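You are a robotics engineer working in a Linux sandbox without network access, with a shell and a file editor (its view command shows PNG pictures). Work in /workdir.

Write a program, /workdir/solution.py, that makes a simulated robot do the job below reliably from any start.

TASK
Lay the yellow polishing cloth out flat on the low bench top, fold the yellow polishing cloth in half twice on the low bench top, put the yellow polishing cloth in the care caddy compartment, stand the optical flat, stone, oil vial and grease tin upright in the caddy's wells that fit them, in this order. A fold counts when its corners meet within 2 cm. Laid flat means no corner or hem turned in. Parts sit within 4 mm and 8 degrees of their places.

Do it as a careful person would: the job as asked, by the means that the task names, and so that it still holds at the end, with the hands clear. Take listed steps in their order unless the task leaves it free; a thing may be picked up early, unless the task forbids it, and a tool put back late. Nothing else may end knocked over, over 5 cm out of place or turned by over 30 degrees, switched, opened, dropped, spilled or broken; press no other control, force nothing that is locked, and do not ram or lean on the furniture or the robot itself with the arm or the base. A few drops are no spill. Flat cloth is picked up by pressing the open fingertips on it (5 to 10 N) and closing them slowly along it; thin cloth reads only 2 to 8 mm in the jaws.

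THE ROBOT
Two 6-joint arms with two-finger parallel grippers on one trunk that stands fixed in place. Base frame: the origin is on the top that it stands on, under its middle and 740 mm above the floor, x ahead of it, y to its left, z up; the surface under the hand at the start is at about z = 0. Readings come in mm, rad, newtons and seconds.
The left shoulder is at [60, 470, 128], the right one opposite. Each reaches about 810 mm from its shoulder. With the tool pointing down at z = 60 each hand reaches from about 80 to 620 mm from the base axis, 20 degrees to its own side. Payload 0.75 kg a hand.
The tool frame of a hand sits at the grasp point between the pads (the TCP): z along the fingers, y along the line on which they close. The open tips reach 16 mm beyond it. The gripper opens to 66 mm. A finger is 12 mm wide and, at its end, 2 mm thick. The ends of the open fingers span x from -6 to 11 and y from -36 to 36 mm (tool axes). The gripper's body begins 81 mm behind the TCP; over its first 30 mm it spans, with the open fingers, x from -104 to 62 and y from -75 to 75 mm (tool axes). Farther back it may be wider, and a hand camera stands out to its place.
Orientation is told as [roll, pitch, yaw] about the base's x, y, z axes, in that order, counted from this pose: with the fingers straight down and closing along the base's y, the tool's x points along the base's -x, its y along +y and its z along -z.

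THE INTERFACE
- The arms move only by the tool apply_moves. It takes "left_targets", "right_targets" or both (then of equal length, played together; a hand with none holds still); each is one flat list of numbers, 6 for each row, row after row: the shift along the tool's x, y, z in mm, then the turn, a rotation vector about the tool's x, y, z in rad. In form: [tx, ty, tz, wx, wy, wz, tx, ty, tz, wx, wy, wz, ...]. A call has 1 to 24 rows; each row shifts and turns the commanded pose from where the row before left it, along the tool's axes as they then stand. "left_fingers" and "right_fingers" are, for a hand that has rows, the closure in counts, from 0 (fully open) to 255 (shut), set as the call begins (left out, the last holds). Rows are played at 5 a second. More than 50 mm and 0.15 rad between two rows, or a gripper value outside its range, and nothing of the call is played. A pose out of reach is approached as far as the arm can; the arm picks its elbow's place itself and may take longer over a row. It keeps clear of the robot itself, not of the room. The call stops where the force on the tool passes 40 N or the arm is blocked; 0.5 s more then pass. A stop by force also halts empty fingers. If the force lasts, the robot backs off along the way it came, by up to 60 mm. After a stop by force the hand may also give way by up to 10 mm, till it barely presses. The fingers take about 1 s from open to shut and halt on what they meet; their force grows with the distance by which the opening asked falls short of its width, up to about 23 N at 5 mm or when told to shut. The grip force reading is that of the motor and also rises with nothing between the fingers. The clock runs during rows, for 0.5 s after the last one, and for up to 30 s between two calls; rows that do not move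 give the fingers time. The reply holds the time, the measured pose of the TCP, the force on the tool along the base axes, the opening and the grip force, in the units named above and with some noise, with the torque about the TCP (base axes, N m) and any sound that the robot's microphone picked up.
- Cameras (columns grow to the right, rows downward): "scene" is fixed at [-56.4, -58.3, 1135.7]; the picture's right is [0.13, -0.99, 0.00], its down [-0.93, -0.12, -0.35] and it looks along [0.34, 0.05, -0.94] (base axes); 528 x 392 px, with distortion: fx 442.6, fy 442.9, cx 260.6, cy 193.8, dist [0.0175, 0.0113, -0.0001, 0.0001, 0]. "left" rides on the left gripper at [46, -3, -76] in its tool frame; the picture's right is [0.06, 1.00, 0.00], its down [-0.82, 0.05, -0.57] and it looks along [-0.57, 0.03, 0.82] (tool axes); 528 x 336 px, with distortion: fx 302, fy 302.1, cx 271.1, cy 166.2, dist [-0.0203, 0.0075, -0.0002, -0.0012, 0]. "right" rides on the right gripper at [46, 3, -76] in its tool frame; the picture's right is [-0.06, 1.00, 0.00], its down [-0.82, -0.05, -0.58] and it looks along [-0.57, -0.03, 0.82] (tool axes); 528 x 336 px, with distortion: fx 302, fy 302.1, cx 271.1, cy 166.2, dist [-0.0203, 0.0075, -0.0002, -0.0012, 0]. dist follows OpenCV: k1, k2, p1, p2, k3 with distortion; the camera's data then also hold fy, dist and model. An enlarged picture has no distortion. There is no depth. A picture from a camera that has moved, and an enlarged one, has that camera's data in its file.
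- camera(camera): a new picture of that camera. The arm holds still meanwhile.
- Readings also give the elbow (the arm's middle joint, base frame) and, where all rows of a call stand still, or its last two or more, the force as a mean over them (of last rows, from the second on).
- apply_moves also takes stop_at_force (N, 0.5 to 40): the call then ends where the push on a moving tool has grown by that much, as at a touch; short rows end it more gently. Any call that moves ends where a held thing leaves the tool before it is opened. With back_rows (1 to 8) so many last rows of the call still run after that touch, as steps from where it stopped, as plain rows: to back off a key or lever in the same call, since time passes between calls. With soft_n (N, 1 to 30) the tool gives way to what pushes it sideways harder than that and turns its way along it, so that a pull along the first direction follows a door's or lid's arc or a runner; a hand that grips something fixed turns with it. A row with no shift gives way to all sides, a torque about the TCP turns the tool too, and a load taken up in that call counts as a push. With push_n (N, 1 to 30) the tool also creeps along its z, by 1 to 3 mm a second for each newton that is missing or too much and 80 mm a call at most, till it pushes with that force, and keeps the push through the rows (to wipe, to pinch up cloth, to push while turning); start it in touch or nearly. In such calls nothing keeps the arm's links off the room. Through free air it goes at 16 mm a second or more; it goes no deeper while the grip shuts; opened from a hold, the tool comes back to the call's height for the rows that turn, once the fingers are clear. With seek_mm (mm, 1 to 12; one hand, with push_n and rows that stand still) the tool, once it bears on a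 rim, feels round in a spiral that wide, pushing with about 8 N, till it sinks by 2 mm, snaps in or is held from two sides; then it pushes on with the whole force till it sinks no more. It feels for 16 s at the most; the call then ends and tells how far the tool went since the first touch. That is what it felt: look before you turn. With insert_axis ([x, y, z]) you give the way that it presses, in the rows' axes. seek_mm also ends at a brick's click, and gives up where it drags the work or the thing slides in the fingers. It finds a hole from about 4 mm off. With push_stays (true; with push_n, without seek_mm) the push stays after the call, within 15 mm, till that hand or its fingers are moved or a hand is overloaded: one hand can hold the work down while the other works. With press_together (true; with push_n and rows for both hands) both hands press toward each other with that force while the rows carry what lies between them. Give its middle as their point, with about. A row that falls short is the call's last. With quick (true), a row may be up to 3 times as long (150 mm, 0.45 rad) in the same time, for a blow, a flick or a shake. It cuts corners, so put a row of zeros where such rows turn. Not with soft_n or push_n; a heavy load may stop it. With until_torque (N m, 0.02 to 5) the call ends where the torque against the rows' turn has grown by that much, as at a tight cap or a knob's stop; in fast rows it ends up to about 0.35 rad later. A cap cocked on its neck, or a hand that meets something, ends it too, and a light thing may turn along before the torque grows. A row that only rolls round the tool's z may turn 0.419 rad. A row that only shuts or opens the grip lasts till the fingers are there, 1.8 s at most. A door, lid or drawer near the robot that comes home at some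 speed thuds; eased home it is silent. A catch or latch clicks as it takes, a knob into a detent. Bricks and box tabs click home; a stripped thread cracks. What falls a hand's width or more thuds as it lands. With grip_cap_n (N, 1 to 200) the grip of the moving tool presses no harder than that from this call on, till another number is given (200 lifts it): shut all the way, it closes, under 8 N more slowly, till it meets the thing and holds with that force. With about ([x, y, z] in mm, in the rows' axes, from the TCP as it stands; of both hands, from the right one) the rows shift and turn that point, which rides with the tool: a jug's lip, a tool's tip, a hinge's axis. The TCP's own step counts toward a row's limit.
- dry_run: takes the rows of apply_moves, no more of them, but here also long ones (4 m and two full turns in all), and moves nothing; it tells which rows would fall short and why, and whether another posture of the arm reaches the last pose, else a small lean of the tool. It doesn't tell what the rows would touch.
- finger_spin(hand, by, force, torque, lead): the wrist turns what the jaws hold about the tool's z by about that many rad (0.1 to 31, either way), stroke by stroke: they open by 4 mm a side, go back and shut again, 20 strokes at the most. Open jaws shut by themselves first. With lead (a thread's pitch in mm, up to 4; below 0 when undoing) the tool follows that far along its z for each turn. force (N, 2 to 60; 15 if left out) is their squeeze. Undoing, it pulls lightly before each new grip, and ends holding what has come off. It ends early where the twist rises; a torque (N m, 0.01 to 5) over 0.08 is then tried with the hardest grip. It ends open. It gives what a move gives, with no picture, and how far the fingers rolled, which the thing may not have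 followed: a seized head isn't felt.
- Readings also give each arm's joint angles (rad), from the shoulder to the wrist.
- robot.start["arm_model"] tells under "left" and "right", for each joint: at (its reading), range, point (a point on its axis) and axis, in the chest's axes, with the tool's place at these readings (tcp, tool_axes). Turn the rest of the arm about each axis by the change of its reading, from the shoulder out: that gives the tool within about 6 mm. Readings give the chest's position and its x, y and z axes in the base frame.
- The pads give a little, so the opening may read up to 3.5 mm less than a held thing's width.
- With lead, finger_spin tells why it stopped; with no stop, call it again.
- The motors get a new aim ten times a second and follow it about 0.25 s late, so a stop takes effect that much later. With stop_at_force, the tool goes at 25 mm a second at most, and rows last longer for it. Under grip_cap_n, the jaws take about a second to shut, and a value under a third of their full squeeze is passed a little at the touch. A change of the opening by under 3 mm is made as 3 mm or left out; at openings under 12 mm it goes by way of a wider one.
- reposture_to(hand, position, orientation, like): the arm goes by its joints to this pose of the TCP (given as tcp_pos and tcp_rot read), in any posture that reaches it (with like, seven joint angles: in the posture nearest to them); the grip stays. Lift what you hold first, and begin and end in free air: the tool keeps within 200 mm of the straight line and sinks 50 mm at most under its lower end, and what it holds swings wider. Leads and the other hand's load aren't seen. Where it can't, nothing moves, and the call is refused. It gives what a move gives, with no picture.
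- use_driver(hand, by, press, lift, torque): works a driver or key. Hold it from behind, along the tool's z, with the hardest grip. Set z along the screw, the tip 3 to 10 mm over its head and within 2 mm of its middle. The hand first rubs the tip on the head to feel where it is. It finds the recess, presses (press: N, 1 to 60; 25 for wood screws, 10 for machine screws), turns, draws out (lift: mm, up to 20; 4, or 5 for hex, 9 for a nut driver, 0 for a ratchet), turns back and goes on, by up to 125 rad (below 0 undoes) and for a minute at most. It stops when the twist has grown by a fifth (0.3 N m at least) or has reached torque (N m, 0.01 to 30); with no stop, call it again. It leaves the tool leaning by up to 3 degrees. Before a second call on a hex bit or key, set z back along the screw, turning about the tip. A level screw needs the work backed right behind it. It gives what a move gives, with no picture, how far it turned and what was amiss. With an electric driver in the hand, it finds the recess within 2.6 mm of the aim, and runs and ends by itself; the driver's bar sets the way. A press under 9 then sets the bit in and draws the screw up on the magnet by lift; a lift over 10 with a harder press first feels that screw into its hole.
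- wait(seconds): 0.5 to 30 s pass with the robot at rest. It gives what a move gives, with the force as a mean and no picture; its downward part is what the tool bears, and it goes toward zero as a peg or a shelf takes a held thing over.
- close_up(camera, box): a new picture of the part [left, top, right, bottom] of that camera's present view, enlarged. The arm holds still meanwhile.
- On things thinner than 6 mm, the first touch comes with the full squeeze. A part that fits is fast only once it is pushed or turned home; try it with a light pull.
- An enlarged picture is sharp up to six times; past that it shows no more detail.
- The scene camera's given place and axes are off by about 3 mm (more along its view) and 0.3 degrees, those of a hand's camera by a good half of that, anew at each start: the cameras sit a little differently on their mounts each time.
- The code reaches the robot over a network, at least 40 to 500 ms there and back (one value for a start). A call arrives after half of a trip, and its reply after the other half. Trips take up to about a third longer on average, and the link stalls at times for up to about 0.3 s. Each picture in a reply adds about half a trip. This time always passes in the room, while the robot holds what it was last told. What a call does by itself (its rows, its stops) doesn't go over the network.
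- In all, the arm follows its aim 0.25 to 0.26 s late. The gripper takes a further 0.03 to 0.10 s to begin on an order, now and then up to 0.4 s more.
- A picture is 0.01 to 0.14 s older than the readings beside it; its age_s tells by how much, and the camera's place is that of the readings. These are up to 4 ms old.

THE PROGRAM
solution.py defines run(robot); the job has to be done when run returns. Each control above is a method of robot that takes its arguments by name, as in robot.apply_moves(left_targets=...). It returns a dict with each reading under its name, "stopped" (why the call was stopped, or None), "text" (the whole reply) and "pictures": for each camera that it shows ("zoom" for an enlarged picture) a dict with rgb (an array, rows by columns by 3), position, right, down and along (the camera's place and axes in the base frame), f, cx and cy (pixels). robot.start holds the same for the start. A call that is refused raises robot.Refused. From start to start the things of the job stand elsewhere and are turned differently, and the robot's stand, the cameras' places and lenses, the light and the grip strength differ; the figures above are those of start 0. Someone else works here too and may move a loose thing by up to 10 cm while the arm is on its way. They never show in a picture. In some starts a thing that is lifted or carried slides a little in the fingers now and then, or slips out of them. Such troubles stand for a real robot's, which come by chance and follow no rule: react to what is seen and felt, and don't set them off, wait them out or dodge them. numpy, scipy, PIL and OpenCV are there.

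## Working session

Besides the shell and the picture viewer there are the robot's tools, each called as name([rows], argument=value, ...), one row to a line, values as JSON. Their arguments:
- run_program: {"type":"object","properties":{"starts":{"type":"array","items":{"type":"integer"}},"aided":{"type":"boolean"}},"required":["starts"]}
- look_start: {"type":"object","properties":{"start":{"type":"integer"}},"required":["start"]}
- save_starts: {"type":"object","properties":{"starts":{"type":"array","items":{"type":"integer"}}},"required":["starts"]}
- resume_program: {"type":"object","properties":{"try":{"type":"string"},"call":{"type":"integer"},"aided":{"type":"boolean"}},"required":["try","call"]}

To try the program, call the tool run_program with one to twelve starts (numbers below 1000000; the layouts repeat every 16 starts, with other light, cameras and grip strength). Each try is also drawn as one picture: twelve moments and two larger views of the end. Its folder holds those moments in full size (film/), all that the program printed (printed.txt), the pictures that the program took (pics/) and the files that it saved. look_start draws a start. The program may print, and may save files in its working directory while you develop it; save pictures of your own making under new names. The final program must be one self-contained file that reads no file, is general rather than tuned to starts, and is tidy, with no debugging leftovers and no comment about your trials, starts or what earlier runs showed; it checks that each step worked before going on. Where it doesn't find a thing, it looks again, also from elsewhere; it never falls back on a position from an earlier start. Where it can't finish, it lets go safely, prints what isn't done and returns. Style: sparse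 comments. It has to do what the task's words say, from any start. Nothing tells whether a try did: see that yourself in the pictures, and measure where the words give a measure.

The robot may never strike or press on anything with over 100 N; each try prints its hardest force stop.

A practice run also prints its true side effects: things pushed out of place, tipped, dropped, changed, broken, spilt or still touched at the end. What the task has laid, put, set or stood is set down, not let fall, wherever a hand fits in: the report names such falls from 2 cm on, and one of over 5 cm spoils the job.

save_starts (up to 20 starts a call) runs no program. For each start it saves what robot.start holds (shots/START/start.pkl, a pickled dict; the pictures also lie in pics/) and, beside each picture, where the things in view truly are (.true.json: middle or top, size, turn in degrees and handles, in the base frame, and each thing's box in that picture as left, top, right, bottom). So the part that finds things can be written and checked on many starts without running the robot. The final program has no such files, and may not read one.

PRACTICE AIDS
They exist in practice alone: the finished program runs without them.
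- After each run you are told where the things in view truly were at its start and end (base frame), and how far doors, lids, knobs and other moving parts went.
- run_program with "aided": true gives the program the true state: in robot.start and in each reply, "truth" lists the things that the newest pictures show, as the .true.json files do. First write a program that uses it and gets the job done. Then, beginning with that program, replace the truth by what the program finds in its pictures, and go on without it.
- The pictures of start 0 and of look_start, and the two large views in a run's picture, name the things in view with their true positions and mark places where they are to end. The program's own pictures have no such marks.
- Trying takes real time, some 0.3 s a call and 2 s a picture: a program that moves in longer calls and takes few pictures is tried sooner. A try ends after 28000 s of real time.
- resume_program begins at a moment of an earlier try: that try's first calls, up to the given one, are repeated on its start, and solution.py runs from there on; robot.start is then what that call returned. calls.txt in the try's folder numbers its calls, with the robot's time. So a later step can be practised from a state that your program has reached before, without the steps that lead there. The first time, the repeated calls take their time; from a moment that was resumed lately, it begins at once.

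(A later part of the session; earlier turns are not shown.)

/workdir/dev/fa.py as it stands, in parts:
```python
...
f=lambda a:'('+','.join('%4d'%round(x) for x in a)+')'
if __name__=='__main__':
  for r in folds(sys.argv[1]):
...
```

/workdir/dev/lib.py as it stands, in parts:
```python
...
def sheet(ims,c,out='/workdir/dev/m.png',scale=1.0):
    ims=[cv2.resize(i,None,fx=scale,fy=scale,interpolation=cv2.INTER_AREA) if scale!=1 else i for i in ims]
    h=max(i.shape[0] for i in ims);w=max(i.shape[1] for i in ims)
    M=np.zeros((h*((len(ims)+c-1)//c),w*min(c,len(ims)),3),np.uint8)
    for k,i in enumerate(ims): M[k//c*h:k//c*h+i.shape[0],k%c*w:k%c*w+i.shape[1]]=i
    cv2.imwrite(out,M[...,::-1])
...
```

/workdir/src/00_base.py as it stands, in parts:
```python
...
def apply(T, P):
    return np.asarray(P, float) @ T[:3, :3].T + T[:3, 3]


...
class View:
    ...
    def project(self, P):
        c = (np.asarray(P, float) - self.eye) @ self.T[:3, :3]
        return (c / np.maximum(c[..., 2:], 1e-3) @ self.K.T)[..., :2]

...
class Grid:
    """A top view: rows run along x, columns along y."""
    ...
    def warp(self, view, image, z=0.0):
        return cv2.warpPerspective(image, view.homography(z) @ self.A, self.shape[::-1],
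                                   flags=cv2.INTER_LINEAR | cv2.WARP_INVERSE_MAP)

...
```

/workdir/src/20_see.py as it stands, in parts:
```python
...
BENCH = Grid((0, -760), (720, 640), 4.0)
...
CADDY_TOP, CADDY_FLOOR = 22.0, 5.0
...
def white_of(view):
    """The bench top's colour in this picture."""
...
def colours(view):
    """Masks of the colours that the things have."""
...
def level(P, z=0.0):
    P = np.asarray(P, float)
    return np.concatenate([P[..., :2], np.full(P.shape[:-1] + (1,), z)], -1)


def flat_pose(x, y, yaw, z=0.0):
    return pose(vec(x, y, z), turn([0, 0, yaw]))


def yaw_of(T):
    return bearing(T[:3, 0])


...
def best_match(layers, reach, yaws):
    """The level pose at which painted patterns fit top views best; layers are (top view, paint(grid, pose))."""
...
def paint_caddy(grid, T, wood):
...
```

```bash
cd /workdir; cat src/50_parts.py; cat src/25_parts.py
```

```text
# ---------------------------------------------------------------- standing the parts in their wells

STAGE = vec(275, 0)
HOVER = 55.0
LEANS = np.arange(-0.675, 0.91, 0.075)


def backed(T, by):
    return shifted(T, -by * T[:3, 2])


def is_upright(T):
    return T[2, 2] > 0.97


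def grasps(name, T):
    """Poses that grip the part, each with the part's width there and a drawback."""
    half, axis = HALF[name], T[:3, 2]
    if name == "stone":
        lines = [(T[:3, k], 2 * half[k], 0.1 * k + abs(T[2, k])) for k in range(3) if abs(T[2, k]) < 0.6]
    elif is_upright(T):
        lines = [(heading(a), 2 * half[0], 0.0) for a in np.radians(np.arange(0, 180, 15))]
    else:
        lines = [(unit(np.cross(axis, UP)), 2 * half[0], 0.0)] if axis[2] > -0.97 else [(heading(a), 2 * half[0], 0.0) for a in range(3)]
        lines += [(axis, 2 * half[2], 1.0)] * int(abs(axis[2]) < 0.1 and name != "vial")
    for (line, width, drawback), side, lean in itertools.product(lines, (1, -1), LEANS[1::2] if is_upright(T) else LEANS):
        y, z = side * line, unit(line[2] * line - UP)
        R = turn(-lean * y) @ np.column_stack([np.cross(y, z), y, z])
        if is_upright(T):
            tip = T[:3, 3] + UP * (max(20.0, half[2]) - half[2] + 6 * math.cos(lean)) + 6 * R[:, 2]
            yield tip_pose(tip, R), width, drawback + 0.5 * abs(lean)
            continue
        room = T[2, 3] - 3 - 5 * abs(R[2, 0]) - abs(line[2]) * (width / 2 + 8)
        deepest = min(8.0, (min(room, height_of(name, T[:3, :3]) - 3 - 5 * abs(R[2, 0]))) / -R[2, 2])
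        for depth in (deepest, deepest - 6, deepest - 11):
            if depth > -4:
                yield tip_pose(T[:3, 3] + depth * R[:, 2], R), width, drawback + 0.5 * abs(lean) + 0.12 * (deepest - depth)


def hide(view, points):
    outline = cv2.convexHull(view.project(points).clip(-2000, 2000).round().astype(np.int32))
    view.hidden = view.hidden | (cv2.dilate(cv2.fillConvexPoly(np.zeros(view.hidden.shape, np.uint8), outline, 1), disc(5)) > 0)


def sight(name, view, T, reach, free):
    """Finds the part anew within reach of where it was; returns its pose and how well it fits."""
    layers = layers_of(name, [view])
    shifts = Grid((-reach, -reach), (reach + 1, reach + 1)).points().reshape(-1, 2) @ free[:2, :3]
    T = shifted(T, shifts[(contrasts(name, layers, T, shifts, 1.5) - 0.004 * np.linalg.norm(shifts, axis=1)).argmax()])
    T = refine(name, layers, T, (3, 2, 1.5, 1), free)
    return T, contrast(name, layers, T)


class Parts:
    def __init__(self, bench):
        self.bench, self.rig = bench, bench.rig
        self.random, self.whim, self.holder, self.taken_from = np.random.default_rng(0), 0.0, None, None

    def zoom(self, P, half):
        return self.rig.zoom(np.vstack([level(rectangle(P[:2], half), z) for z in (0, 80)]))

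    def viewpoints(self, P):
        """The hand that can look at this place from two sides, and its poses for that."""
        heights = self.bench.heights()
        for hand in sorted(HANDS, key=lambda h: norm((P - self.rig.arm[h].shoulder)[:2])):
            arm = self.rig.arm[hand]
            poses = [stretch_to(arm, at(P - 55 * heading(yaw), 112), pointing_down(yaw)) for yaw in np.radians(np.arange(0, 360, 15))]
            poses = [T for T in poses if ease(arm, [T]) > 0.04 and norm((T[:3, 3] - arm.shoulder)[:2]) > 195
                     and clearance(heights, T, FULL_OPEN) > 8]
            if poses:
                off = self.whim * self.random.normal()
                return hand, [min(poses, key=lambda T: abs(arm.inverse(T)[0][5] - roll - off)) for roll in (-1.1, 1.1)]
        return None, []

    def find(self, name):
        """Looks for the part where it was and then everywhere, and fits its pose from three sides."""
        bench, rig = self.bench, self.rig
        bench.overview()
        last = bench.parts.pop(name, None)
        searches = [] if last is None else [lambda: [self.zoom(last[:3, 3], 70)],
                                            lambda: rig.tiles(last[:2, 3] - 150, last[:2, 3] + 150, 260)]
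        for search in searches + [lambda: rig.tiles((40, -700), (660, 580), 300)]:
            for spot, view, T, _ in list(bench.spots(name, search())):
                hand, poses = self.viewpoints(spot)
                views = [view]
                for pose_ in poses:
                    rig.travel({hand: pose_}, 128, fingers={hand: FULL_OPEN})
                    views.append(rig.look(hand))
                for view in views:
                    view.floor = bench.sill(spot)
                T, quality = fit_part(name, views, spot, bench.floors(spot))
                log(" found", name, T[:3, 3], T[:3, 2].round(2).tolist(), round(quality, 2), [v.fixed for v in views[1:]])
                dbg_part(rig, name, views, T)
                if quality > 0.5:
                    bench.parts[name] = self.top_up(name, T, views)
                    return bench.parts[name]
            bench.overview()
        raise Failed("the %s is not to be seen" % name)

    def top_up(self, name, T, views):
        """Settles which end is the top, for parts whose outline does not tell."""
        if name in ("flat", "stone"):
            board = self.bench.board
            away = 0.0 if board is None else unit(at(board[:3, :3] @ (apply(inv(board), T[:3, 3]) / BOARD_HALF ** 2), 0)) @ T[:3, 2]
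            glass = glass_up(views, T) if name == "flat" else 0.0
            log("  top", round(glass, 3), round(away, 2))
            if 100 * glass + 2 * T[2, 2] + 0.5 * away < 0:
                return T @ pose(0, turn([0, math.pi, 0]))
        return T

    def rating(self, hand, T, width, heights):
        """How well the hand gets to this grip, or None if it does not."""
        arm, hover = self.rig.arm[hand], backed(T, HOVER)
        comfort = ease(arm, [T, hover, shifted(T, 60 * UP)])
        if comfort <= 0:
            return None
        gap = min(clearance(heights, T, min(width + 16, FULL_OPEN)), clearance(heights, hover, FULL_OPEN) + 3)
        if gap > 1:
            return 5 * comfort + min(gap, 14) / 14 - 0.1 * abs(arm.inverse(T)[0][5]) + self.whim * self.random.random()

    def best_move(self, name, goals, heights, steady=False):
        """The hand, grip, width and goal with which the part is best taken and set down."""
        T, around, picks, best = self.bench.parts[name], self.bench.heights(name), [], (-np.inf,)
        for hand, (grip, width, drawback) in itertools.product(HANDS, list(grasps(name, T))):
            tilted = [(goal @ inv(T) @ grip)[2, :3] for goal in goals[:1]]
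            if not goals or abs(tilted[0][1]) > 0.2 or tilted[0][2] > (-0.9 if steady else -0.55):
                continue
            rating = self.rating(hand, grip, width, around)
            if rating is not None:
                picks.append((rating - drawback, hand, grip, width))
        for score, hand, grip, width in sorted(picks, key=lambda pick: -pick[0])[:24]:
            for goal in goals:
                place = goal @ inv(T) @ grip
                rating = self.rating(hand, place, width - 6, heights)
                if rating is not None and score + rating - 0.5 * math.acos(min(1.0, -place[2, 2])) > best[0]:
                    best = (score + rating - 0.5 * math.acos(min(1.0, -place[2, 2])), hand, grip, width, goal)
        return best[1:]

    def plan_seating(self, name):
        if not is_upright(self.bench.parts[name]):
            return None
        yaws = np.radians(np.arange(0, 360, 180 if name == "stone" else 15))
        return self.best_move(name, [self.bench.well(name, yaw) for yaw in yaws], self.bench.heights(name, "caddy"), True)

    def handy(self, name, T):
        """Whether the part stands, or lies so that a hand can take it at the slant needed to stand it up."""
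        slanted = [grip for grip, _, _ in grasps(name, T) if -0.8 < grip[:3, 2] @ T[:3, 2] < -0.72]
        return is_upright(T) or any(ease(arm, [grip, backed(grip, HOVER)]) > 0.1 for arm in self.rig.arm.values() for grip in slanted)

    def plan_staging(self, name):
        """A move to the free middle of the bench that stands the part up, or else lays it there more handily."""
        T, P = self.bench.parts[name], MAP.points()
        score = np.minimum(self.bench.room(name), 130) - 0.4 * np.linalg.norm(P - STAGE - 60 * self.whim * self.random.normal(size=2), axis=2)
        spot = P[np.unravel_index(score.argmax(), score.shape)]
        tilt = math.acos(np.clip(T[2, 2], -1, 1))
        across = T[:3, 1] if tilt > 2.9 else unit(np.cross(T[:3, 2], UP))
        for by in (tilt, 0.0) if tilt < 1.85 else (tilt - math.pi / 2, 0.0):
            R = turn(across * by) @ T[:3, :3]
            goals = [pose(at(spot, height_of(name, R)), turn(yaw * UP) @ R) for yaw in np.radians(np.arange(0, 360, 20))]
            plan = self.best_move(name, [goal for goal in goals if self.handy(name, goal)], self.bench.heights(name))
            if plan:
                return plan
        raise Failed("the %s cannot be gripped where it is" % name)

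    def holds(self, hand, width):
        return abs(self.rig.width(hand) - width + 1.5) < 4.5

    def take(self, name, hand, grip, width):
        """Grips the part; returns where it sits in the hand, or None if it was not where it had been seen."""
        rig, T = self.rig, self.bench.parts[name]
        rig.park(other(hand))
        rig.travel({hand: backed(grip, HOVER)}, 140, fingers={hand: FULL_OPEN})
        view = rig.look(hand)
        view.floor = self.bench.sill(T[:3, 3])
        seen, quality = sight(name, view, T, 8, SLIDE)
        log("  hover", seen[:3, 3] - T[:3, 3], round(math.degrees(norm(turn_of(seen[:3, :3] @ T[:3, :3].T)))), round(quality, 2), view.fixed)
        dbg_part(rig, name, [view], seen)
        if quality < 0.45:
            return None
        grip = seen @ inv(T) @ grip
        opening = min(width + 16, FULL_OPEN)
        if not rig.lower({hand: grip}, (36, 18, 7, 0), -grip[:3, 2], fingers={hand: opening}):
            rig.grip({hand: 0}, 5)
            log("  grip", rig.width(hand), width, rig.where(hand)[:3, 3] - grip[:3, 3])
            if self.holds(hand, width):
                self.holder, held = hand, inv(rig.where(hand)) @ seen
                held[1, 3] = 0.0
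                return self.in_hand(name, hand, held, SLIDE, 0.0)
        self.release(hand, opening)
        return None

    def release(self, hand, opening):
        rig, self.holder = self.rig, None
        rig.grip({hand: min(opening, FULL_OPEN)}, 3)
        rig.follow({hand: [rig.within_reach(hand, shifted(backed(rig.where(hand), HOVER), 12 * UP))]}, 14)

    def abandon(self):
        """Lets a part that is still held down till it rests, and lets go."""
        hand = self.holder
        if hand:
            for _ in range(3):
                self.rig.press({hand: [None] * 24}, 4)
            self.release(hand, FULL_OPEN)

    def carry(self, name, hand, held, goal):
        """Brings the part to the goal, as low as the things on the way allow."""
        rig, heights, hull = self.rig, self.bench.heights(name), apply(held, hull_of(name))
        end = goal @ inv(held)
        for height in np.arange(max(rig.where(hand)[2, 3] + 20, end[2, 3]), 200, 12):
            way = rig.route({hand: end}, height)[hand][:-1]
            marks = [between(A, B, s) for A, B in zip(way, way[1:]) for s in (0, 0.25, 0.5, 0.75)]
            if all(clearance(heights, T, rig.width(hand)) > 7 and gap_over(heights, apply(T, hull), 12) > 7
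                   and apply(T, hull)[:, 2].min() > 10 for T in marks):
                break
        log("  carry", height)
        rig.follow({hand: way[:1]}, 14)
        try:
            rig.travel({hand: end}, height, 28)
        except Failed:
            if rig.width(hand) > 8:
                raise

    def in_hand(self, name, hand, held, free, gain):
        """Where the part sits in the hand: as before, unless the camera shows a place that fits better by gain."""
        view = self.rig.look(hand)
        T = self.rig.where(hand)
        before = contrast(name, layers_of(name, [view]), T @ held)
        seen, quality = sight(name, view, T @ held, 8 if gain else 2, free)
        D = inv(T) @ seen
        log("  held", (D - held)[:3, 3], round(math.degrees(norm(turn_of(D[:3, :3] @ held[:3, :3].T))), 1), round(before, 2), round(quality, 2), view.fixed, self.rig.width(hand))
        dbg_part(self.rig, name, [view], seen)
        return inv(T) @ seen if quality > max(0.55 + gain, before + gain) else held

    def set_down(self, name, hand, held, width, goal):
        rig = self.rig
        self.carry(name, hand, held, shifted(goal, 22 * UP))
        holding = self.holds(hand, width)
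        if holding:
            x, y, z = rig.where(hand)[:3, :3].T
            held = self.in_hand(name, hand, held, np.array([[*x, 0, 0, 0], [*z, 0, 0, 0], [0, 0, 0, *y]]), 0.15)
            rig.lower({hand: goal @ inv(held)}, (12, 4, 0, -1))
            log("  down", (rig.where(hand) @ held - goal)[:3, 3])
        self.bench.parts[name] = goal
        self.release(hand, width + 20)
        return holding

    def sink(self, hand, T):
        """Lets the hand down to the pose, feeling for the well if the part bears on its rim."""
        rig, down = self.rig, (-T[2, :3]).tolist()
        above = lambda: (rig.where(hand) - T)[2, 3]
        for _ in range(3):
            before = above()
            rig.play({hand: [None] * 10}, push_n=4, insert_axis=down)
            log("  pushed", (rig.where(hand) - T)[:3, 3])
            if above() < 2 or above() > before - 2:
                break
        if above() > 4:
            rig.play({hand: [None] * 5}, push_n=8, seek_mm=4, insert_axis=down)
            log("  sought", (rig.where(hand) - T)[:3, 3], rig.state["stopped"])
        return above() < 8

    def insert(self, name, hand, held, width, goal):
        """Puts the part in its well, which it finds from the hand; returns whether it went down to the floor."""
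        rig, bench, depth = self.rig, self.bench, CADDY_TOP - CADDY_FLOOR
        self.carry(name, hand, held, shifted(goal, (depth + 20) * UP))
        if not self.holds(hand, width):
            self.release(hand, FULL_OPEN)
            return False
        view = rig.look(hand)
        for other_name, T in {**bench.parts, name: rig.where(hand) @ held}.items():
            if norm(T[:3, 3] - goal[:3, 3]) < 200:
                hide(view, apply(T, hull_of(other_name)))
        caddy, share, _ = fit_caddy([view], bench.caddy, bench.filled, (5, 3, 2, 1.2))
        seen = caddy @ inv(bench.caddy) @ goal
        log("  well", (seen - goal)[:3, 3], round(math.degrees(yaw_of(caddy) - yaw_of(bench.caddy)), 1), round(share, 2))
        dbg_caddy(view, caddy)
        if share > 0.25 and norm((seen - goal)[:3, 3]) < 9:
            T = seen @ inv(held)
            rig.lower({hand: T}, (depth + 12, depth + 7, depth + 3))
            log("  above", (rig.where(hand) - T)[:3, 3])
            if self.sink(hand, T) and self.holds(hand, width):
                bench.parts[name] = goal
                self.release(hand, width + 8)
                return True
        rig.follow({hand: [rig.within_reach(hand, shifted(rig.where(hand), 40 * UP))]}, 14)
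        self.set_down(name, hand, held, width, self.taken_from)
        return False

    def seated(self, name):
        """Whether the scene camera shows the part upright on its well's floor."""
        well = self.bench.well(name)
        view = self.zoom(well[:3, 3], 50)
        view.floor = CADDY_TOP + 2
        T, quality = sight(name, view, well, 6, SLIDE)
        log(" seated", name, (T - well)[:3, 3], round(quality, 2))
        return quality > (0.15 if name == "flat" else 0.4) and norm((T - well)[:3, 3]) < 4.5

    def seat(self, name):
        bench, staged = self.bench, False
        for attempt in range(9):
            self.whim = min(0.2 * max(attempt - 2, 0), 0.8)
            if not staged:
                self.find(name)
            plan = self.plan_seating(name)
            if plan:
                bench.find_caddy()
                plan = self.plan_seating(name)
            hand, grip, width, goal = plan or self.plan_staging(name)
            log(" move", name, hand, bool(plan), tip_of(grip), grip[:3, 2].round(2).tolist(), goal[:3, 3], "t", self.rig.state["time_s"])
            self.taken_from, staged = bench.parts[name], False
            held = self.take(name, hand, grip, width)
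            if held is None:
                continue
            if not plan:
                staged = self.set_down(name, hand, held, width, goal) and is_upright(goal)
            elif self.insert(name, hand, held, width, goal):
                bench.find_caddy()
                if self.seated(name):
                    return bench.filled.append(name)
        raise Failed("the %s is not in its well" % name)


# ---------------------------------------------------------------- finding the parts

PARTS = ("flat", "stone", "vial", "tin")
HALF = {"flat": vec(22, 22, 16), "stone": vec(9, 25, 17), "vial": vec(14, 14, 36), "tin": vec(18, 18, 18)}
BOARD_HALF = vec(130, 40, 9)
# Coloured bands: colour, radius, lower and upper end, and whether each end's face shows that colour.
BANDS = {"flat": [("dark", 21.4, -15.4, 15.4, True, True)], "stone": [("red", None, -17.0, 17.0, True, True)],
         "vial": [("blue", 13.8, -14.5, 9.8, False, False), ("yellow", 8.5, 20.8, 35.3, False, True)],
         "tin": [("green", 18.0, -2.0, 17.0, False, True)]}
SLIDE, SLIDE_AND_TILT = np.eye(6)[[0, 1, 5]], np.eye(6)


def tint(view, colour):
    """How much (0 to 1) each pixel has of this colour."""
    r, g, b = cv2.split(cv2.GaussianBlur((view.rgb / view.white).astype(np.float32), (0, 0), 0.6))
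    value, lo, hi = {"red": (np.minimum(r - g, r - 2 * g + b) / (r + 0.05), 0.1, 0.36),
                     "green": ((g - np.maximum(r, b)) / (g + 0.05), 0.06, 0.33),
                     "blue": ((b - np.maximum(r, g)) / (b + 0.05), 0.12, 0.42),
                     "yellow": ((np.minimum(r, g) - b) / (r + 0.05), 0.18, 0.52),
                     "dark": (-np.log((r + g + b) / 3 + 0.02), 0.25, 2.0)}[colour]
    return np.clip((value - lo) / (hi - lo), 0, 1)


def layers_of(name, views):
    """One picture for each view and band, bright where the band's colour is."""
    layers = []
    for view in views:
        for band in BANDS[name]:
            layer = copy.copy(view)
            layer.band, layer.tint, layer.rgb_seen = band, tint(view, band[0]), view.rgb
            layer.rgb = np.dstack([255 * layer.tint ** 2] * 3)
            layers.append(layer)
    return layers


def rim_of(name, band, eye):
    """Points, tangents and outward directions of a band's outline as seen from eye, in the part's frame."""
    _, radius, low, high, *faces = band
    pieces, marks = [], np.linspace(0.1, 0.9, 7)[:, None]
    if radius is None:
        half = HALF[name] - 0.4
        for k, (s, t) in ((k, st) for k in range(3) for st in ((1, 1), (1, -1), (-1, 1), (-1, -1))):
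            run, a, b = np.roll(np.eye(3), -k, 0) * [[1], [s], [t]]
            if (eye @ a > half @ abs(a)) != (eye @ b > half @ abs(b)):
                pieces.append(((a + b + run * (2 * marks - 1)) * half, run, a + b))
    else:
        toward, spread = bearing(eye), math.acos(min(1.0, radius / max(norm(eye[:2]), 1e-6)))
        for s in (-1, 1) if spread > 0.3 else ():
            out = heading(toward + s * spread)
            pieces.append((radius * out + UP * (low + (high - low) * marks), UP, out))
        for z, sign, coloured in zip((low, high), (-1, 1), faces):
            behind = coloured and sign * (eye[2] - z) > 0
            a = np.linspace(-0.93, 0.93, 14) * (math.pi - spread if behind else spread) + toward + math.pi * behind
            out = np.c_[np.cos(a), np.sin(a), 0 * a]
            pieces.append((radius * out + z * UP, np.cross(UP, out), out if behind else sign * UP))
    P, D, out = (np.vstack([np.broadcast_to(piece[k], piece[0].shape) for piece in pieces]) for k in range(3))
    return P, D * np.where((np.cross(D, out) * (eye - P)).sum(1) > 0, 1, -1)[:, None]


def contrasts(name, layers, T, shifts, reach):
    """How well (0 to 1) the part's outline follows its colour's edges, at this pose moved by each shift."""
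    total, count = 0.0, 0
    for layer in layers:
        P, D = rim_of(name, layer.band, apply(inv(T), layer.eye))
        P, D = apply(T, P), D @ T[:3, :3].T
        uv = layer.project(P)
        keep = layer.shows(uv) & (P[:, 2] > layer.floor)
        if keep.any():
            n = (layer.project(P + D) - uv)[keep, ::-1] * [1, -1]
            n *= max(1.5, reach * layer.scale(T[:3, 3])) / np.linalg.norm(n, axis=1, keepdims=True).clip(1e-6)
            moves = layer.project(T[:3, 3] + shifts) - layer.project(T[:3, 3])
            inner, outer = (cv2.remap(layer.tint, (uv[keep] + s * n + moves[:, None]).astype(np.float32), None,
                                      cv2.INTER_LINEAR, borderMode=cv2.BORDER_REPLICATE) for s in (-1, 1))
            total = total + np.clip((inner - outer) / (0.17 if name == "flat" else 0.6), -0.5, 1).sum(1)
            count += keep.sum()
    return np.zeros(len(shifts)) + total / max(count, 30 if layers[0].floor < 0 else 14)


def contrast(name, layers, T):
    return contrasts(name, layers, T, np.zeros((1, 3)), 1.2)[0]


def refine(name, layers, T, reaches, free):
    """Fits the part's pose; the rows of free are the shifts and turns that it may make."""
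    def moved(x):
        x = x @ free
        return pose(T[:3, 3] + x[:3], turn(x[3:]) @ T[:3, :3])

    def edges(x, layer):
        M = moved(x)
        P, D = rim_of(name, layer.band, apply(inv(M), layer.eye))
        keep = apply(M, P)[:, 2] > layer.floor
        P = P[keep] @ M[:3, :3].T
        return P + M[:3, 3], D[keep] @ M[:3, :3].T, free[:, :3] + np.cross(free[:, 3:], P[:, None])

    return moved(fit_edges(layers, edges, np.zeros(len(free)), abs(free) @ [15, 15, 15, 0.5, 0.5, 0.5], reaches, darker=True)[0])


def blob_score(name, layers, P):
    """How much the pictures show a patch of the part's colour and size, clear of its surround, at these points."""
    total, seen = 0.0, 0.0
    for layer in layers:
        size = {"dark": 20.0, "red": 19.0, "green": 16.0, "blue": 14.0, "yellow": 9.0}[layer.band[0]] * layer.scale(P.mean(0))
        image = layer.tint
        if name == "flat":
            glare = (layer.rgb_seen > np.minimum(1.1 * layer.white, 235)).all(2).astype(np.uint8)
            image = np.maximum(np.clip(1.75 * image - 0.2, 0, 1), cv2.dilate(cv2.morphologyEx(glare, cv2.MORPH_OPEN, disc(size / 5)), disc(size / 6)))
        image = cv2.GaussianBlur(image, (0, 0), 0.4 * size)
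        uv = layer.project(P)
        samples = [ndimage.map_coordinates(image, (uv + d).T[::-1], order=1, mode="nearest")
                   for d in np.vstack([(0, 0), circle((0, 0), 2.1 * size, 10)])]
        ring = np.sort(samples[1:], axis=0)
        weight = layer.shows(uv) * (0.4 if layer.band[0] == "yellow" else 1.0)
        total, seen = total + weight * (samples[0] - (ring[-3] + ring.mean(0)) / 2), seen + weight
    return total / np.maximum(seen, 0.75 * np.max(seen) + 1e-6)


def hull_of(name):
    half = HALF[name]
    rim = rectangle((0, 0), half[:2]) if name == "stone" else circle((0, 0), half[0], 16)
    return np.vstack([level(rim, -half[2]), level(rim, half[2])])


def height_of(name, R):
    """How far the part reaches below its middle when turned so."""
    if name == "stone":
        return abs(R[2]) @ HALF[name]
    return HALF[name][0] * norm(R[2, :2]) + HALF[name][2] * abs(R[2, 2])


def postures(name):
    """Ways in which the part may rest squarely, and ways in which it may lean."""
    def spun(tilts, count, full=math.pi):
        return [turn([0, 0, full * k / count]) @ turn(np.radians([*t, 0])) for t in tilts for k in range(count)]

    if name == "stone":
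        return spun([(0, 0), (0, 90), (90, 0)], 18), spun([(0, 45), (0, -45), (40, 0), (-40, 0)], 6)
    if name == "flat":
        return spun([(0, 0)], 1) + spun([(0, 90)], 18), spun([(0, 30), (0, 60)], 10, 2 * math.pi)
    return (spun([(0, 0), (0, 180)], 1) + spun([(0, 90)], 36, 2 * math.pi),
            spun([(0, 35), (0, 65), (0, 120)], 10, 2 * math.pi))


def fit_part(name, views, near, floors=(0.0, 2 * BOARD_HALF[2])):
    """The pose of the part that the first view shows about at near, and how well it fits all the views."""
    layers, ray = layers_of(name, views), near - views[0].eye
    band = UP * sum(BANDS[name][0][2:4]) / 2
    shifts = level(Grid((-18, -18), (19, 19), 1.5).points().reshape(-1, 2))
    resting, leaning_ways = postures(name)
    kinds = [([(R, floor + height_of(name, R)) for R in resting for floor in floors], SLIDE, 0.1)]
    if len(views) > 1:
        kinds.append(([(R, z) for R in leaning_ways for z in (22.0, 28.0, 34.0)], SLIDE_AND_TILT, 0.0))
    fits = []
    for ways, free, bonus in kinds:
        trials = []
        for R, z in ways:
            T = pose(near - R @ band + (z + (R @ band)[2] - near[2]) * ray / ray[2], R)
            scores = contrasts(name, layers, T, shifts, 2.0)
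            trials.append((scores.max(), shifted(T, shifts[scores.argmax()])))
        for _, T in sorted(trials, key=lambda trial: -trial[0])[:5]:
            T = refine(name, layers, T, (2.5, 2, 1.5) if free is SLIDE else (5, 4, 3, 2, 1.5), free)
            fits.append((contrast(name, layers, T), bonus, T))
    quality, _, T = max(fits, key=lambda fit: fit[0] + fit[1])
    return T, quality


def glass_up(views, T):
    """Above 0 if the flat's glass is at its upper end, below 0 if at the other, 0 if no picture tells."""
    votes = 0.0
    for view, end in ((v, e) for v in views for e in (1, -1)):
        facing = unit(view.eye - apply(T, 15.5 * end * UP)) @ T[:3, 2] * end
        rings = [view.project(apply(T, level(circle((0, 0), r, 24), 15.5 * end))) for r in (13.0, 19.6)]
        shown = view.shows(rings[0]) & view.shows(rings[1])
        if facing > 0.25 and shown.sum() >= 12:
            inner, rim = (ndimage.map_coordinates(view.rgb[..., 1] + 8.0, uv[shown].T[::-1], order=1) for uv in rings)
            votes += end * facing * np.clip(np.median(np.log(inner / rim)) - 0.055, -0.05, 0.1)
    return votes


def spots_of(name, views, allowed, count=4):
    """The likeliest places of the part among the allowed cells of the bench, each with the view that shows it best."""
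    P = level(BENCH.points()[allowed], 25.0)
    score, best = np.zeros(BENCH.shape), np.zeros((len(views), len(P)))
    for k, view in enumerate(views):
        shown = ((P - view.eye) @ view.T[:3, 2] > 60) & view.shows(view.project(P))
        if shown.any():
            best[k, shown] = blob_score(name, layers_of(name, [view]), P[shown])
    score[allowed] = best.max(0)
    peaks = np.flatnonzero(((score == ndimage.maximum_filter(score, 11)) & (score > 0.03))[allowed])
    return [(P[i], views[best[:, i].argmax()]) for i in peaks[np.argsort(-score[allowed][peaks])][:count]]


def paint_board(grid, T):
    inner, outer = (grid.fill(apply(T, level(rectangle((0, 0), BOARD_HALF[:2] + d)))) for d in (0, 24))
    return 2.0 * inner - outer


def guess_board(view):
    r, g, b = cv2.split(cv2.blur((view.rgb / view.white).astype(np.float32), (3, 3)))
    slate = ((b - r) / (g + 0.05) > 0.05) & (g > 0.42) & (g < 0.82)
    top = BENCH.warp(view, slate.astype(np.float32) - 0.3 * (g > 0.82), 2 * BOARD_HALF[2]).astype(np.float32)
    top *= BENCH.points()[..., 0] > 40
    score, T = best_match([(top, paint_board)], 165, np.radians(np.arange(0, 180, 4)))
    return T if score > 8000 else None


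def fit_board(views, T, reaches=(10, 6, 3, 2)):
    P, N = along_outline(rectangle((0, 0), BOARD_HALF[:2]), 4.0, 10.0)

    def edges(x, view):
        M = flat_pose(*x)
        out = level(N) @ M[:3, :3].T
        Q = apply(M, level(P))
        Q[:, 2] = 2 * BOARD_HALF[2] * (((view.eye - Q) * out).sum(1) < 0)
        return Q, np.cross(UP, out), np.stack([Q * 0 + (1, 0, 0), Q * 0 + (0, 1, 0), np.cross(UP, Q - M[:3, 3])], 1)

    x, share = fit_edges(views, edges, [*T[:2, 3], yaw_of(T)], (10, 10, 0.1), reaches, darker=True)
    return flat_pose(*x), share
```

```bash
cd /workdir; cat dev/lib.py; cat dev/v8.py; ls runs/081_start16 runs/081_start16/pics | head -100; grep -n "caddy\|tow" runs/081_start16/log.txt | head -40; nproc; uptime
```

```text
import glob,pickle,sys,os
src=''.join(open(p).read() for p in sorted(glob.glob('/workdir/src/*.py')))
def log(*a): pass
exec(compile(src,'src','exec'))
np.set_printoptions(precision=2, suppress=True, linewidth=200)
def mkview(d):
    v=View.__new__(View); v.__dict__.update(d); return v
def sheet(ims,c,out='/workdir/dev/m.png',scale=1.0):
    ims=[cv2.resize(i,None,fx=scale,fy=scale,interpolation=cv2.INTER_AREA) if scale!=1 else i for i in ims]
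    h=max(i.shape[0] for i in ims);w=max(i.shape[1] for i in ims)
    M=np.zeros((h*((len(ims)+c-1)//c),w*min(c,len(ims)),3),np.uint8)
    for k,i in enumerate(ims): M[k//c*h:k//c*h+i.shape[0],k%c*w:k%c*w+i.shape[1]]=i
    cv2.imwrite(out,M[...,::-1])
def text(im,s,at=(3,14),col=(255,0,0),size=0.45):
    cv2.putText(im,str(s),tuple(int(a) for a in at),cv2.FONT_HERSHEY_SIMPLEX,size,col,1,cv2.LINE_AA)
from lib import *
dia=lambda C:max(norm((a-b)[:2]) for a in C for b in C)
ims=[]
for nm in sys.argv[2:]:
    s,n=nm.split('.')
    d=pickle.load(open('../runs/%s_start%s/%s.pkl'%(sys.argv[1],s,n),'rb')); v=mkview(d[0]); z={'s':3,'f':4,'g':9}[n[0]]; o=Outline(v,z)
    C=np.array(d[2]['cloth']['own_corners']) if d[2] else None
    first=0
    if n[0]!='s':
        _, size, angle = cv2.minAreaRect(o.points.astype(np.float32)); first=bearing(C.mean(0)[:2]-vec(*d[2]['cloth']['centre'][:2]))-math.pi/4
        first+=wrap(math.radians(angle)-first,math.pi/2)
    K=o.layer_corners([heading(first + a)[:2] for a in (0, math.pi / 2)],z+1.0)
    g=Grid(o.mid-115,o.mid+115,0.7); im=g.warp(v,v.rgb,z).astype(np.float32)
    y=(im[...,0]+im[...,1]); m=np.median(y[130:200,130:200])
    im=np.clip((y/m-0.6)/0.6,0,1)*255; im=np.dstack([im]*3).astype(np.uint8)
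    for j,p in enumerate(K): cv2.circle(im,tuple(g.to_cell(p).round().astype(int).tolist()),3,(255,0,0) if j else (0,160,0),1)
    im=im[::-1,::-1].copy(); text(im,nm+' true %.0f est %.0f'%(dia(C),dia(K))); ims.append(im); print(nm,C.astype(int).tolist(),K.round().astype(int).tolist())
sheet(ims,4)
runs/081_start16:
bench.pkl
c00.pkl
c00.png
c01.pkl
c01.png
c02.pkl
c02.png
c03.pkl
c03.png
c04.pkl
c04.png
c05.pkl
c05.png
c06.pkl
c06.png
c07.pkl
c07.png
c08.pkl
c08.png
c09.pkl
c09.png
c10.pkl
c10.png
c11.pkl
c11.png
cal.pkl
calls.txt
f1.pkl
f2.pkl
film
film.png
g2.pkl
log.txt
low01.png
low02.png
low03.png
low04.png
low05.png
low06.png
low07.png
low08.png
low09.png
low10.png
low11.png
low12.png
low13.png
low14.png
low15.png
low16.png
low17.png
low18.png
low19.png
low20.png
low21.png
low22.png
low23.png
low24.png
pics
printed.txt
s1.pkl
s2.pkl
solution.py

runs/081_start16/pics:
000_left.json
000_left.png
000_right.json
000_right.png
000_scene.json
000_scene.png
001_scene.json
001_scene.png
005_scene.json
005_scene.png
006_scene.json
006_scene.png
007_zoom.json
007_zoom.png
008_scene.json
008_scene.png
009_zoom.json
009_zoom.png
010_zoom.json
010_zoom.png
011_zoom.json
011_zoom.png
012_zoom.json
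012_zoom.png
013_zoom.json
013_zoom.png
014_zoom.json
014_zoom.png
015_zoom.json
015_zoom.png
016_zoom.json
016_zoom.png
018_zoom.json
018_zoom.png
019_zoom.json
1:caddy [ 406.1 -160.8] 160.4 0.85 0.9988
8:caddy [ 406.1 -160.8] 160.4 0.83 0.9989
13:caddy [ 406.1 -160.8] 160.4 0.83 0.999
14:tow right [-86.6 142.7  28. ] [-0.4 -0.2] 0.9404761904761905
16:  towed None [-0.9 10.7  0.9] [-4.4  4.5  6.7] 14.4
17:caddy [ 385.7 -404.2] 69.1 0.5 0.9978
18:tow right [-111.7  -49.5   28. ] [-0.2  0.9] 0.67
21:  towed None [2.7 9.7 7.6] [-4.8  6.  15.3] 2.4
22:caddy [ 387.5 -431.6] 69.3 0.5 0.9982
82:caddy [ 407.7 -476.8] 159.3 0.88 0.9988
133:caddy [ 387.5 -431.6] 69.3 0.52 0.9981
145:    P = apply(inv(self.bench.find_caddy()), level(self.outline.points))[:, :2]
147:  File "solution.py", line 1214, in find_caddy
148:    T = self.see_caddy()[0]
150:  File "solution.py", line 1210, in see_caddy
151:    raise Failed("the caddy is not to be seen")
152:<run_path>.Failed: the caddy is not to be seen
162:    self.bench.slide_caddy(aside, 15.0)
164:  File "solution.py", line 1312, in slide_caddy
165:    self.find_caddy()
167:  File "solution.py", line 1214, in find_caddy
168:    T = self.see_caddy()[0]
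170:  File "solution.py", line 1210, in see_caddy
171:    raise Failed("the caddy is not to be seen")
172:<run_path>.Failed: the caddy is not to be seen
182:    self.bench.slide_caddy(aside, 15.0)
184:  File "solution.py", line 1312, in slide_caddy
185:    self.find_caddy()
187:  File "solution.py", line 1214, in find_caddy
188:    T = self.see_caddy()[0]
190:  File "solution.py", line 1210, in see_caddy
191:    raise Failed("the caddy is not to be seen")
192:<run_path>.Failed: the caddy is not to be seen
202:    self.bench.slide_caddy(aside, 15.0)
204:  File "solution.py", line 1312, in slide_caddy
205:    self.find_caddy()
207:  File "solution.py", line 1214, in find_caddy
208:    T = self.see_caddy()[0]
210:  File "solution.py", line 1210, in see_caddy
211:    raise Failed("the caddy is not to be seen")
2
 15:56:27 up 15:57,  0 users,  load average: 0.01, 0.04, 0.06
```

```bash
cd /workdir/dev; cat > c1.py <<'E'
from lib import *
import json
def load(p):
    d=json.load(open(p.replace('.png','.json'))); d['rgb']=cv2.imread(p)[...,::-1]
    if 'f' not in d: print(d.keys())
    return View(d)
if __name__=='__main__':
    ims=[]
    for s in (16,18,20,21,22,27):
        ps=sorted(glob.glob('../runs/081_start%d/pics/*_scene.png'%s))
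        v0=load(ps[1]); W=white_of(v0)
        v=load(ps[-1]); v.white=W
        m=colours(v)
        im=v.rgb.copy(); mm=np.zeros_like(im); mm[m['wood']]=(255,128,0); mm[m['green']]=(0,255,0); mm[m['yellow']]=(255,255,0)
        layers = [(BENCH.warp(v, m[c].astype(np.float32), CADDY_TOP), lambda g, T, w=c == "wood": paint_caddy(g, T, w)) for c in ("wood", "green")]
        sc,T=best_match(layers, 195, np.radians(np.arange(0, 360, 4))); print(s,ps[-1],sc,T[:2,3],math.degrees(yaw_of(T)),W)
        ims+=[cv2.resize(x[60:300,240:500],None,fx=1.4,fy=1.4) for x in (im,mm)]
    sheet(ims,4)
E
python3 c1.py; cat ../runs/081_start16/pics/001_scene.json
```

```text
16 ../runs/081_start16/pics/612_scene.png 19388.96875 [ 384. -432.] 68.0 [187. 184. 179.]
18 ../runs/081_start18/pics/462_scene.png 17344.546875 [ 404. -504.] 140.0 [155. 163. 166.]
20 ../runs/081_start20/pics/355_scene.png 15493.375 [ 372. -508.] -12.000000000000032 [181. 176. 166.]
21 ../runs/081_start21/pics/701_scene.png 10240.3125 [ 376. -460.] -152.0 [202. 193. 185.]
22 ../runs/081_start22/pics/343_scene.png 12128.671875 [ 400. -508.] -80.00000000000003 [206. 201. 196.]
27 ../runs/081_start27/pics/703_scene.png 36384.828125 [ 380. -224.] -76.00000000000001 [192. 185. 180.]
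{"position": [43.8, -126.4, 1148.6], "right": [0.3949, -0.9187, 0.0], "down": [-0.8765, -0.3768, -0.2996], "along": [0.2752, 0.1183, -0.9541], "f": 434.0, "cx": 260.6, "cy": 193.8, "fy": 434.2, "dist": [0.0175, 0.0113, -0.0001, 0.0001, 0], "model": "radial", "age_s": 0.027}
```

View /workdir/dev/m.png

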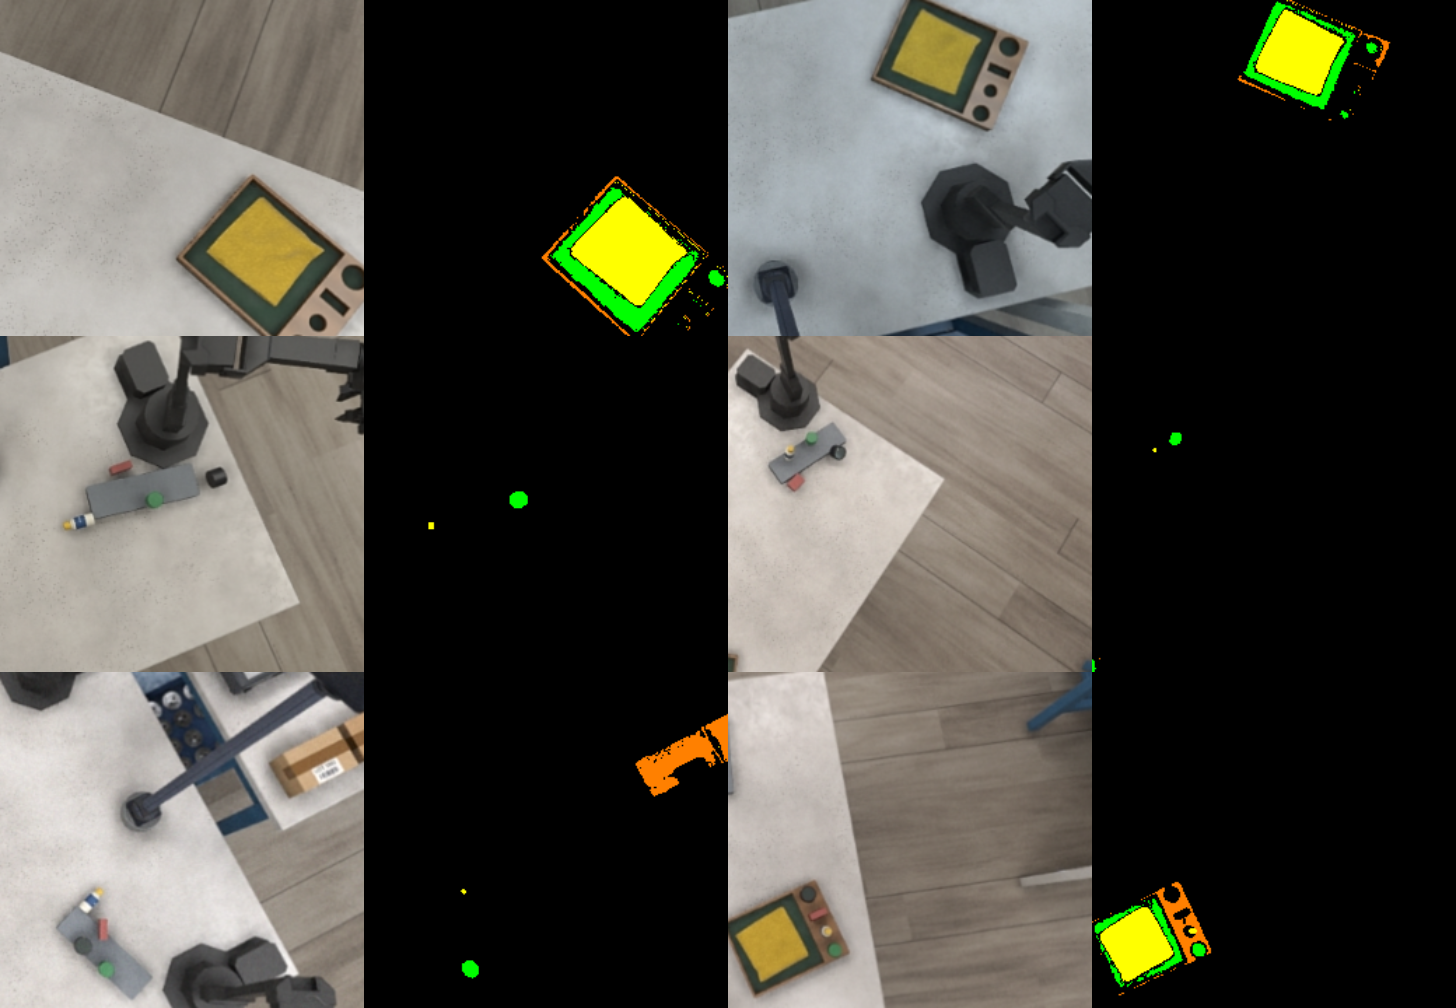

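```bash
cd /workdir/dev; cat > c2.py <<'E'
from c1 import *
for s in (16,18,19,20,21,22,23,25,27,28,29,30):
    ps=sorted(glob.glob('../runs/081_start%d/pics/*_scene.png'%s))
    v0=load(ps[1]); W=white_of(v0)
    for f in [sorted(glob.glob('../runs/081_start%d/c0*.pkl'%s))[0]]+sorted(glob.glob('../runs/081_start%d/g*.pkl'%s))[-1:]:
        d=pickle.load(open(f,'rb')); 
        t=d[2].get('caddy')
        if t is None: print(s,f,list(d[2])); continue
        print(s,f[-7:],t['centre'],t['yaw'])
E
python3 c2.py | head -40; python3 - <<'E'
import pickle
d=pickle.load(open('/workdir/runs/081_start16/g2.pkl','rb')); print(d[2])
E
```

```text
16 c00.pkl [407.0, -475.0, 11.0] 159.0
16 /g2.pkl [407.0, -475.0, 11.0] 159.0
18 c00.pkl [408.0, -513.0, 11.0] 143.0
18 /g1.pkl [408.0, -513.0, 11.0] 143.0
19 c00.pkl [414.0, -456.0, 11.0] 11.0
19 /g3.pkl [414.0, -456.0, 11.0] 11.0
20 c00.pkl [380.0, -523.0, 11.0] -13.0
20 /g1.pkl [380.0, -523.0, 11.0] -13.0
21 c00.pkl [383.0, -470.0, 11.0] -152.0
21 /g2.pkl [383.0, -470.0, 11.0] -152.0
22 c00.pkl [408.0, -513.0, 11.0] -83.0
22 /g1.pkl [408.0, -513.0, 11.0] -83.0
23 c00.pkl [380.0, -426.0, 11.0] -67.0
25 c00.pkl [407.0, -481.0, 11.0] -8.0
27 c00.pkl [379.0, -431.0, 11.0] -73.0
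27 /g1.pkl [379.0, -431.0, 11.0] -73.0
28 c00.pkl [408.0, -455.0, 11.0] 11.0
29 c00.pkl [400.0, -523.0, 11.0] -126.0
30 c00.pkl [373.0, -457.0, 11.0] -33.0
30 /g1.pkl [373.0, -457.0, 11.0] -33.0
{'cloth': {'name': 'yellow polishing cloth', 'centre': [434.0, -442.0, 10.0], 'corners': [[340.0, -493.0, 6.0], [473.0, -543.0, 25.0], [533.0, -406.0, 7.0], [388.0, -343.0, 8.0]], 'top_z': 31.0, 'own_corners': [[394.0, -346.0, 14.0], [391.0, -347.0, 9.0], [388.0, -343.0, 8.0], [394.0, -345.0, 6.0]], 'lies_open': 0.25}, 'top': {'name': 'low bench top', 'top': [230.0, -200.0, 0.0], 'size': [1480.0, 780.0], 'yaw': 90.0}, 'compartment': {'name': 'care caddy compartment', 'top': [419.0, -442.0, 5.0], 'size': [212.0, 212.0], 'yaw': 159.0}, 'caddy': {'name': 'wooden care caddy', 'centre': [407.0, -475.0, 11.0], 'size': [230.0, 300.0, 22.0], 'yaw': 159.0, 'tilt': 0, 'foot_top_z': [0.0, 22.0]}, 'flat': {'name': 'round optical flat', 'centre': [302.0, 496.0, 34.0], 'size': [44.0, 44.0, 32.0], 'yaw': -50.0, 'tilt': 0, 'foot_top_z': [18.0, 50.0]}, 'stone': {'name': 'red deburring stone', 'centre': [232.0, 338.0, 35.0], 'size': [18.0, 50.0, 34.0], 'yaw': 44.0, 'tilt': 0, 'foot_top_z': [18.0, 52.0]}, 'vial': {'name': 'small oil vial', 'centre': [245.0, 252.0, 54.0], 'size': [28.0, 28.0, 72.0], 'yaw': 174.0, 'tilt': 0, 'foot_top_z': [18.0, 90.0]}, 'tin': {'name': 'small grease tin', 'centre': [267.0, 402.0, 36.0], 'size': [36.0, 36.0, 36.0], 'yaw': 88.0, 'tilt': 0, 'foot_top_z': [18.0, 54.0]}, 'board': {'name': 'grey care kit board', 'centre': [266.0, 375.0, 9.0], 'size': [260.0, 80.0, 18.0], 'yaw': 88.0, 'tilt': 0, 'foot_top_z': [0.0, 18.0]}}
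```

```bash
cd /workdir/dev; cat > c2.py <<'E'
from c1 import *
ims=[]
for s in (16,18,19,20,21,22,23,25,27,28,29,30):
    ps=sorted(glob.glob('../runs/081_start%d/pics/*_scene.png'%s))
    v0=load(ps[1]); W=white_of(v0)
    t=pickle.load(open('../runs/081_start%d/c00.pkl'%s,'rb'))[2]['caddy']; T=flat_pose(*t['centre'][:2],math.radians(t['yaw']))
    # a parked overview in the middle of the run
    v=load(ps[len(ps)//2 if s in(27,30) else -1]); v.white=W
    hsv=cv2.cvtColor((v.rgb / W).astype(np.float32), cv2.COLOR_RGB2HSV)
    def samp(P,z):
        uv=v.project(apply(T,level(np.array(P,float),z))); 
        return np.median([hsv[int(round(b)),int(round(a))] for a,b in uv if 0<=a<527 and 0<=b<391],axis=0)
    print(s,'wood',samp([(-46,112),(2,112),(57,112),(-46,100),(2,100),(57,125),(-46,125)],22),'felt',samp([(-97,-35),(97,-35),(0,60),(0,-132),(-97,30),(97,-100)],5),'wells',samp([(-84,112),(30,112),(88,112)],12))
    g=Grid(T[:2,3]-220,T[:2,3]+220,2.0); ims.append(g.warp(v,v.rgb,22)[::-1,::-1])
sheet(ims,6)
E
python3 c2.py
```

```text
16 wood [25.27  0.18  0.91] felt [106.8    0.22   0.38] wells [141.63   0.19   0.3 ]
18 wood [23.59  0.23  0.92] felt [150.4    0.19   0.36] wells [154.61   0.19   0.29]
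19 wood [26.55  0.34  0.75] felt [92.4   0.21  0.38] wells [145.87   0.2    0.28]
20 wood [24.7   0.19  0.91] felt [142.12   0.18   0.36] wells [143.16   0.19   0.27]
21 wood [24.05  0.17  0.95] felt [129.02   0.21   0.37] wells [142.68   0.2    0.31]
22 wood [23.78  0.16  0.95] felt [99.49  0.19  0.41] wells [148.95   0.16   0.29]
23 wood [26.24  0.38  0.74] felt [142.75   0.22   0.38] wells [118.89   0.2    0.26]
25 wood [26.96  0.4   0.72] felt [141.19   0.21   0.39] wells [75.71  0.2   0.33]
27 wood [25.54  0.36  0.71] felt [152.19   0.12   0.39] wells [133.31   0.19   0.26]
28 wood [27.48  0.39  0.73] felt [143.63   0.2    0.39] wells [145.83   0.19   0.27]
29 wood [25.96  0.32  0.8 ] felt [137.95   0.19   0.38] wells [128.94   0.21   0.27]
30 wood [26.46  0.39  0.73] felt [141.38   0.22   0.38] wells [145.99   0.19   0.28]
```

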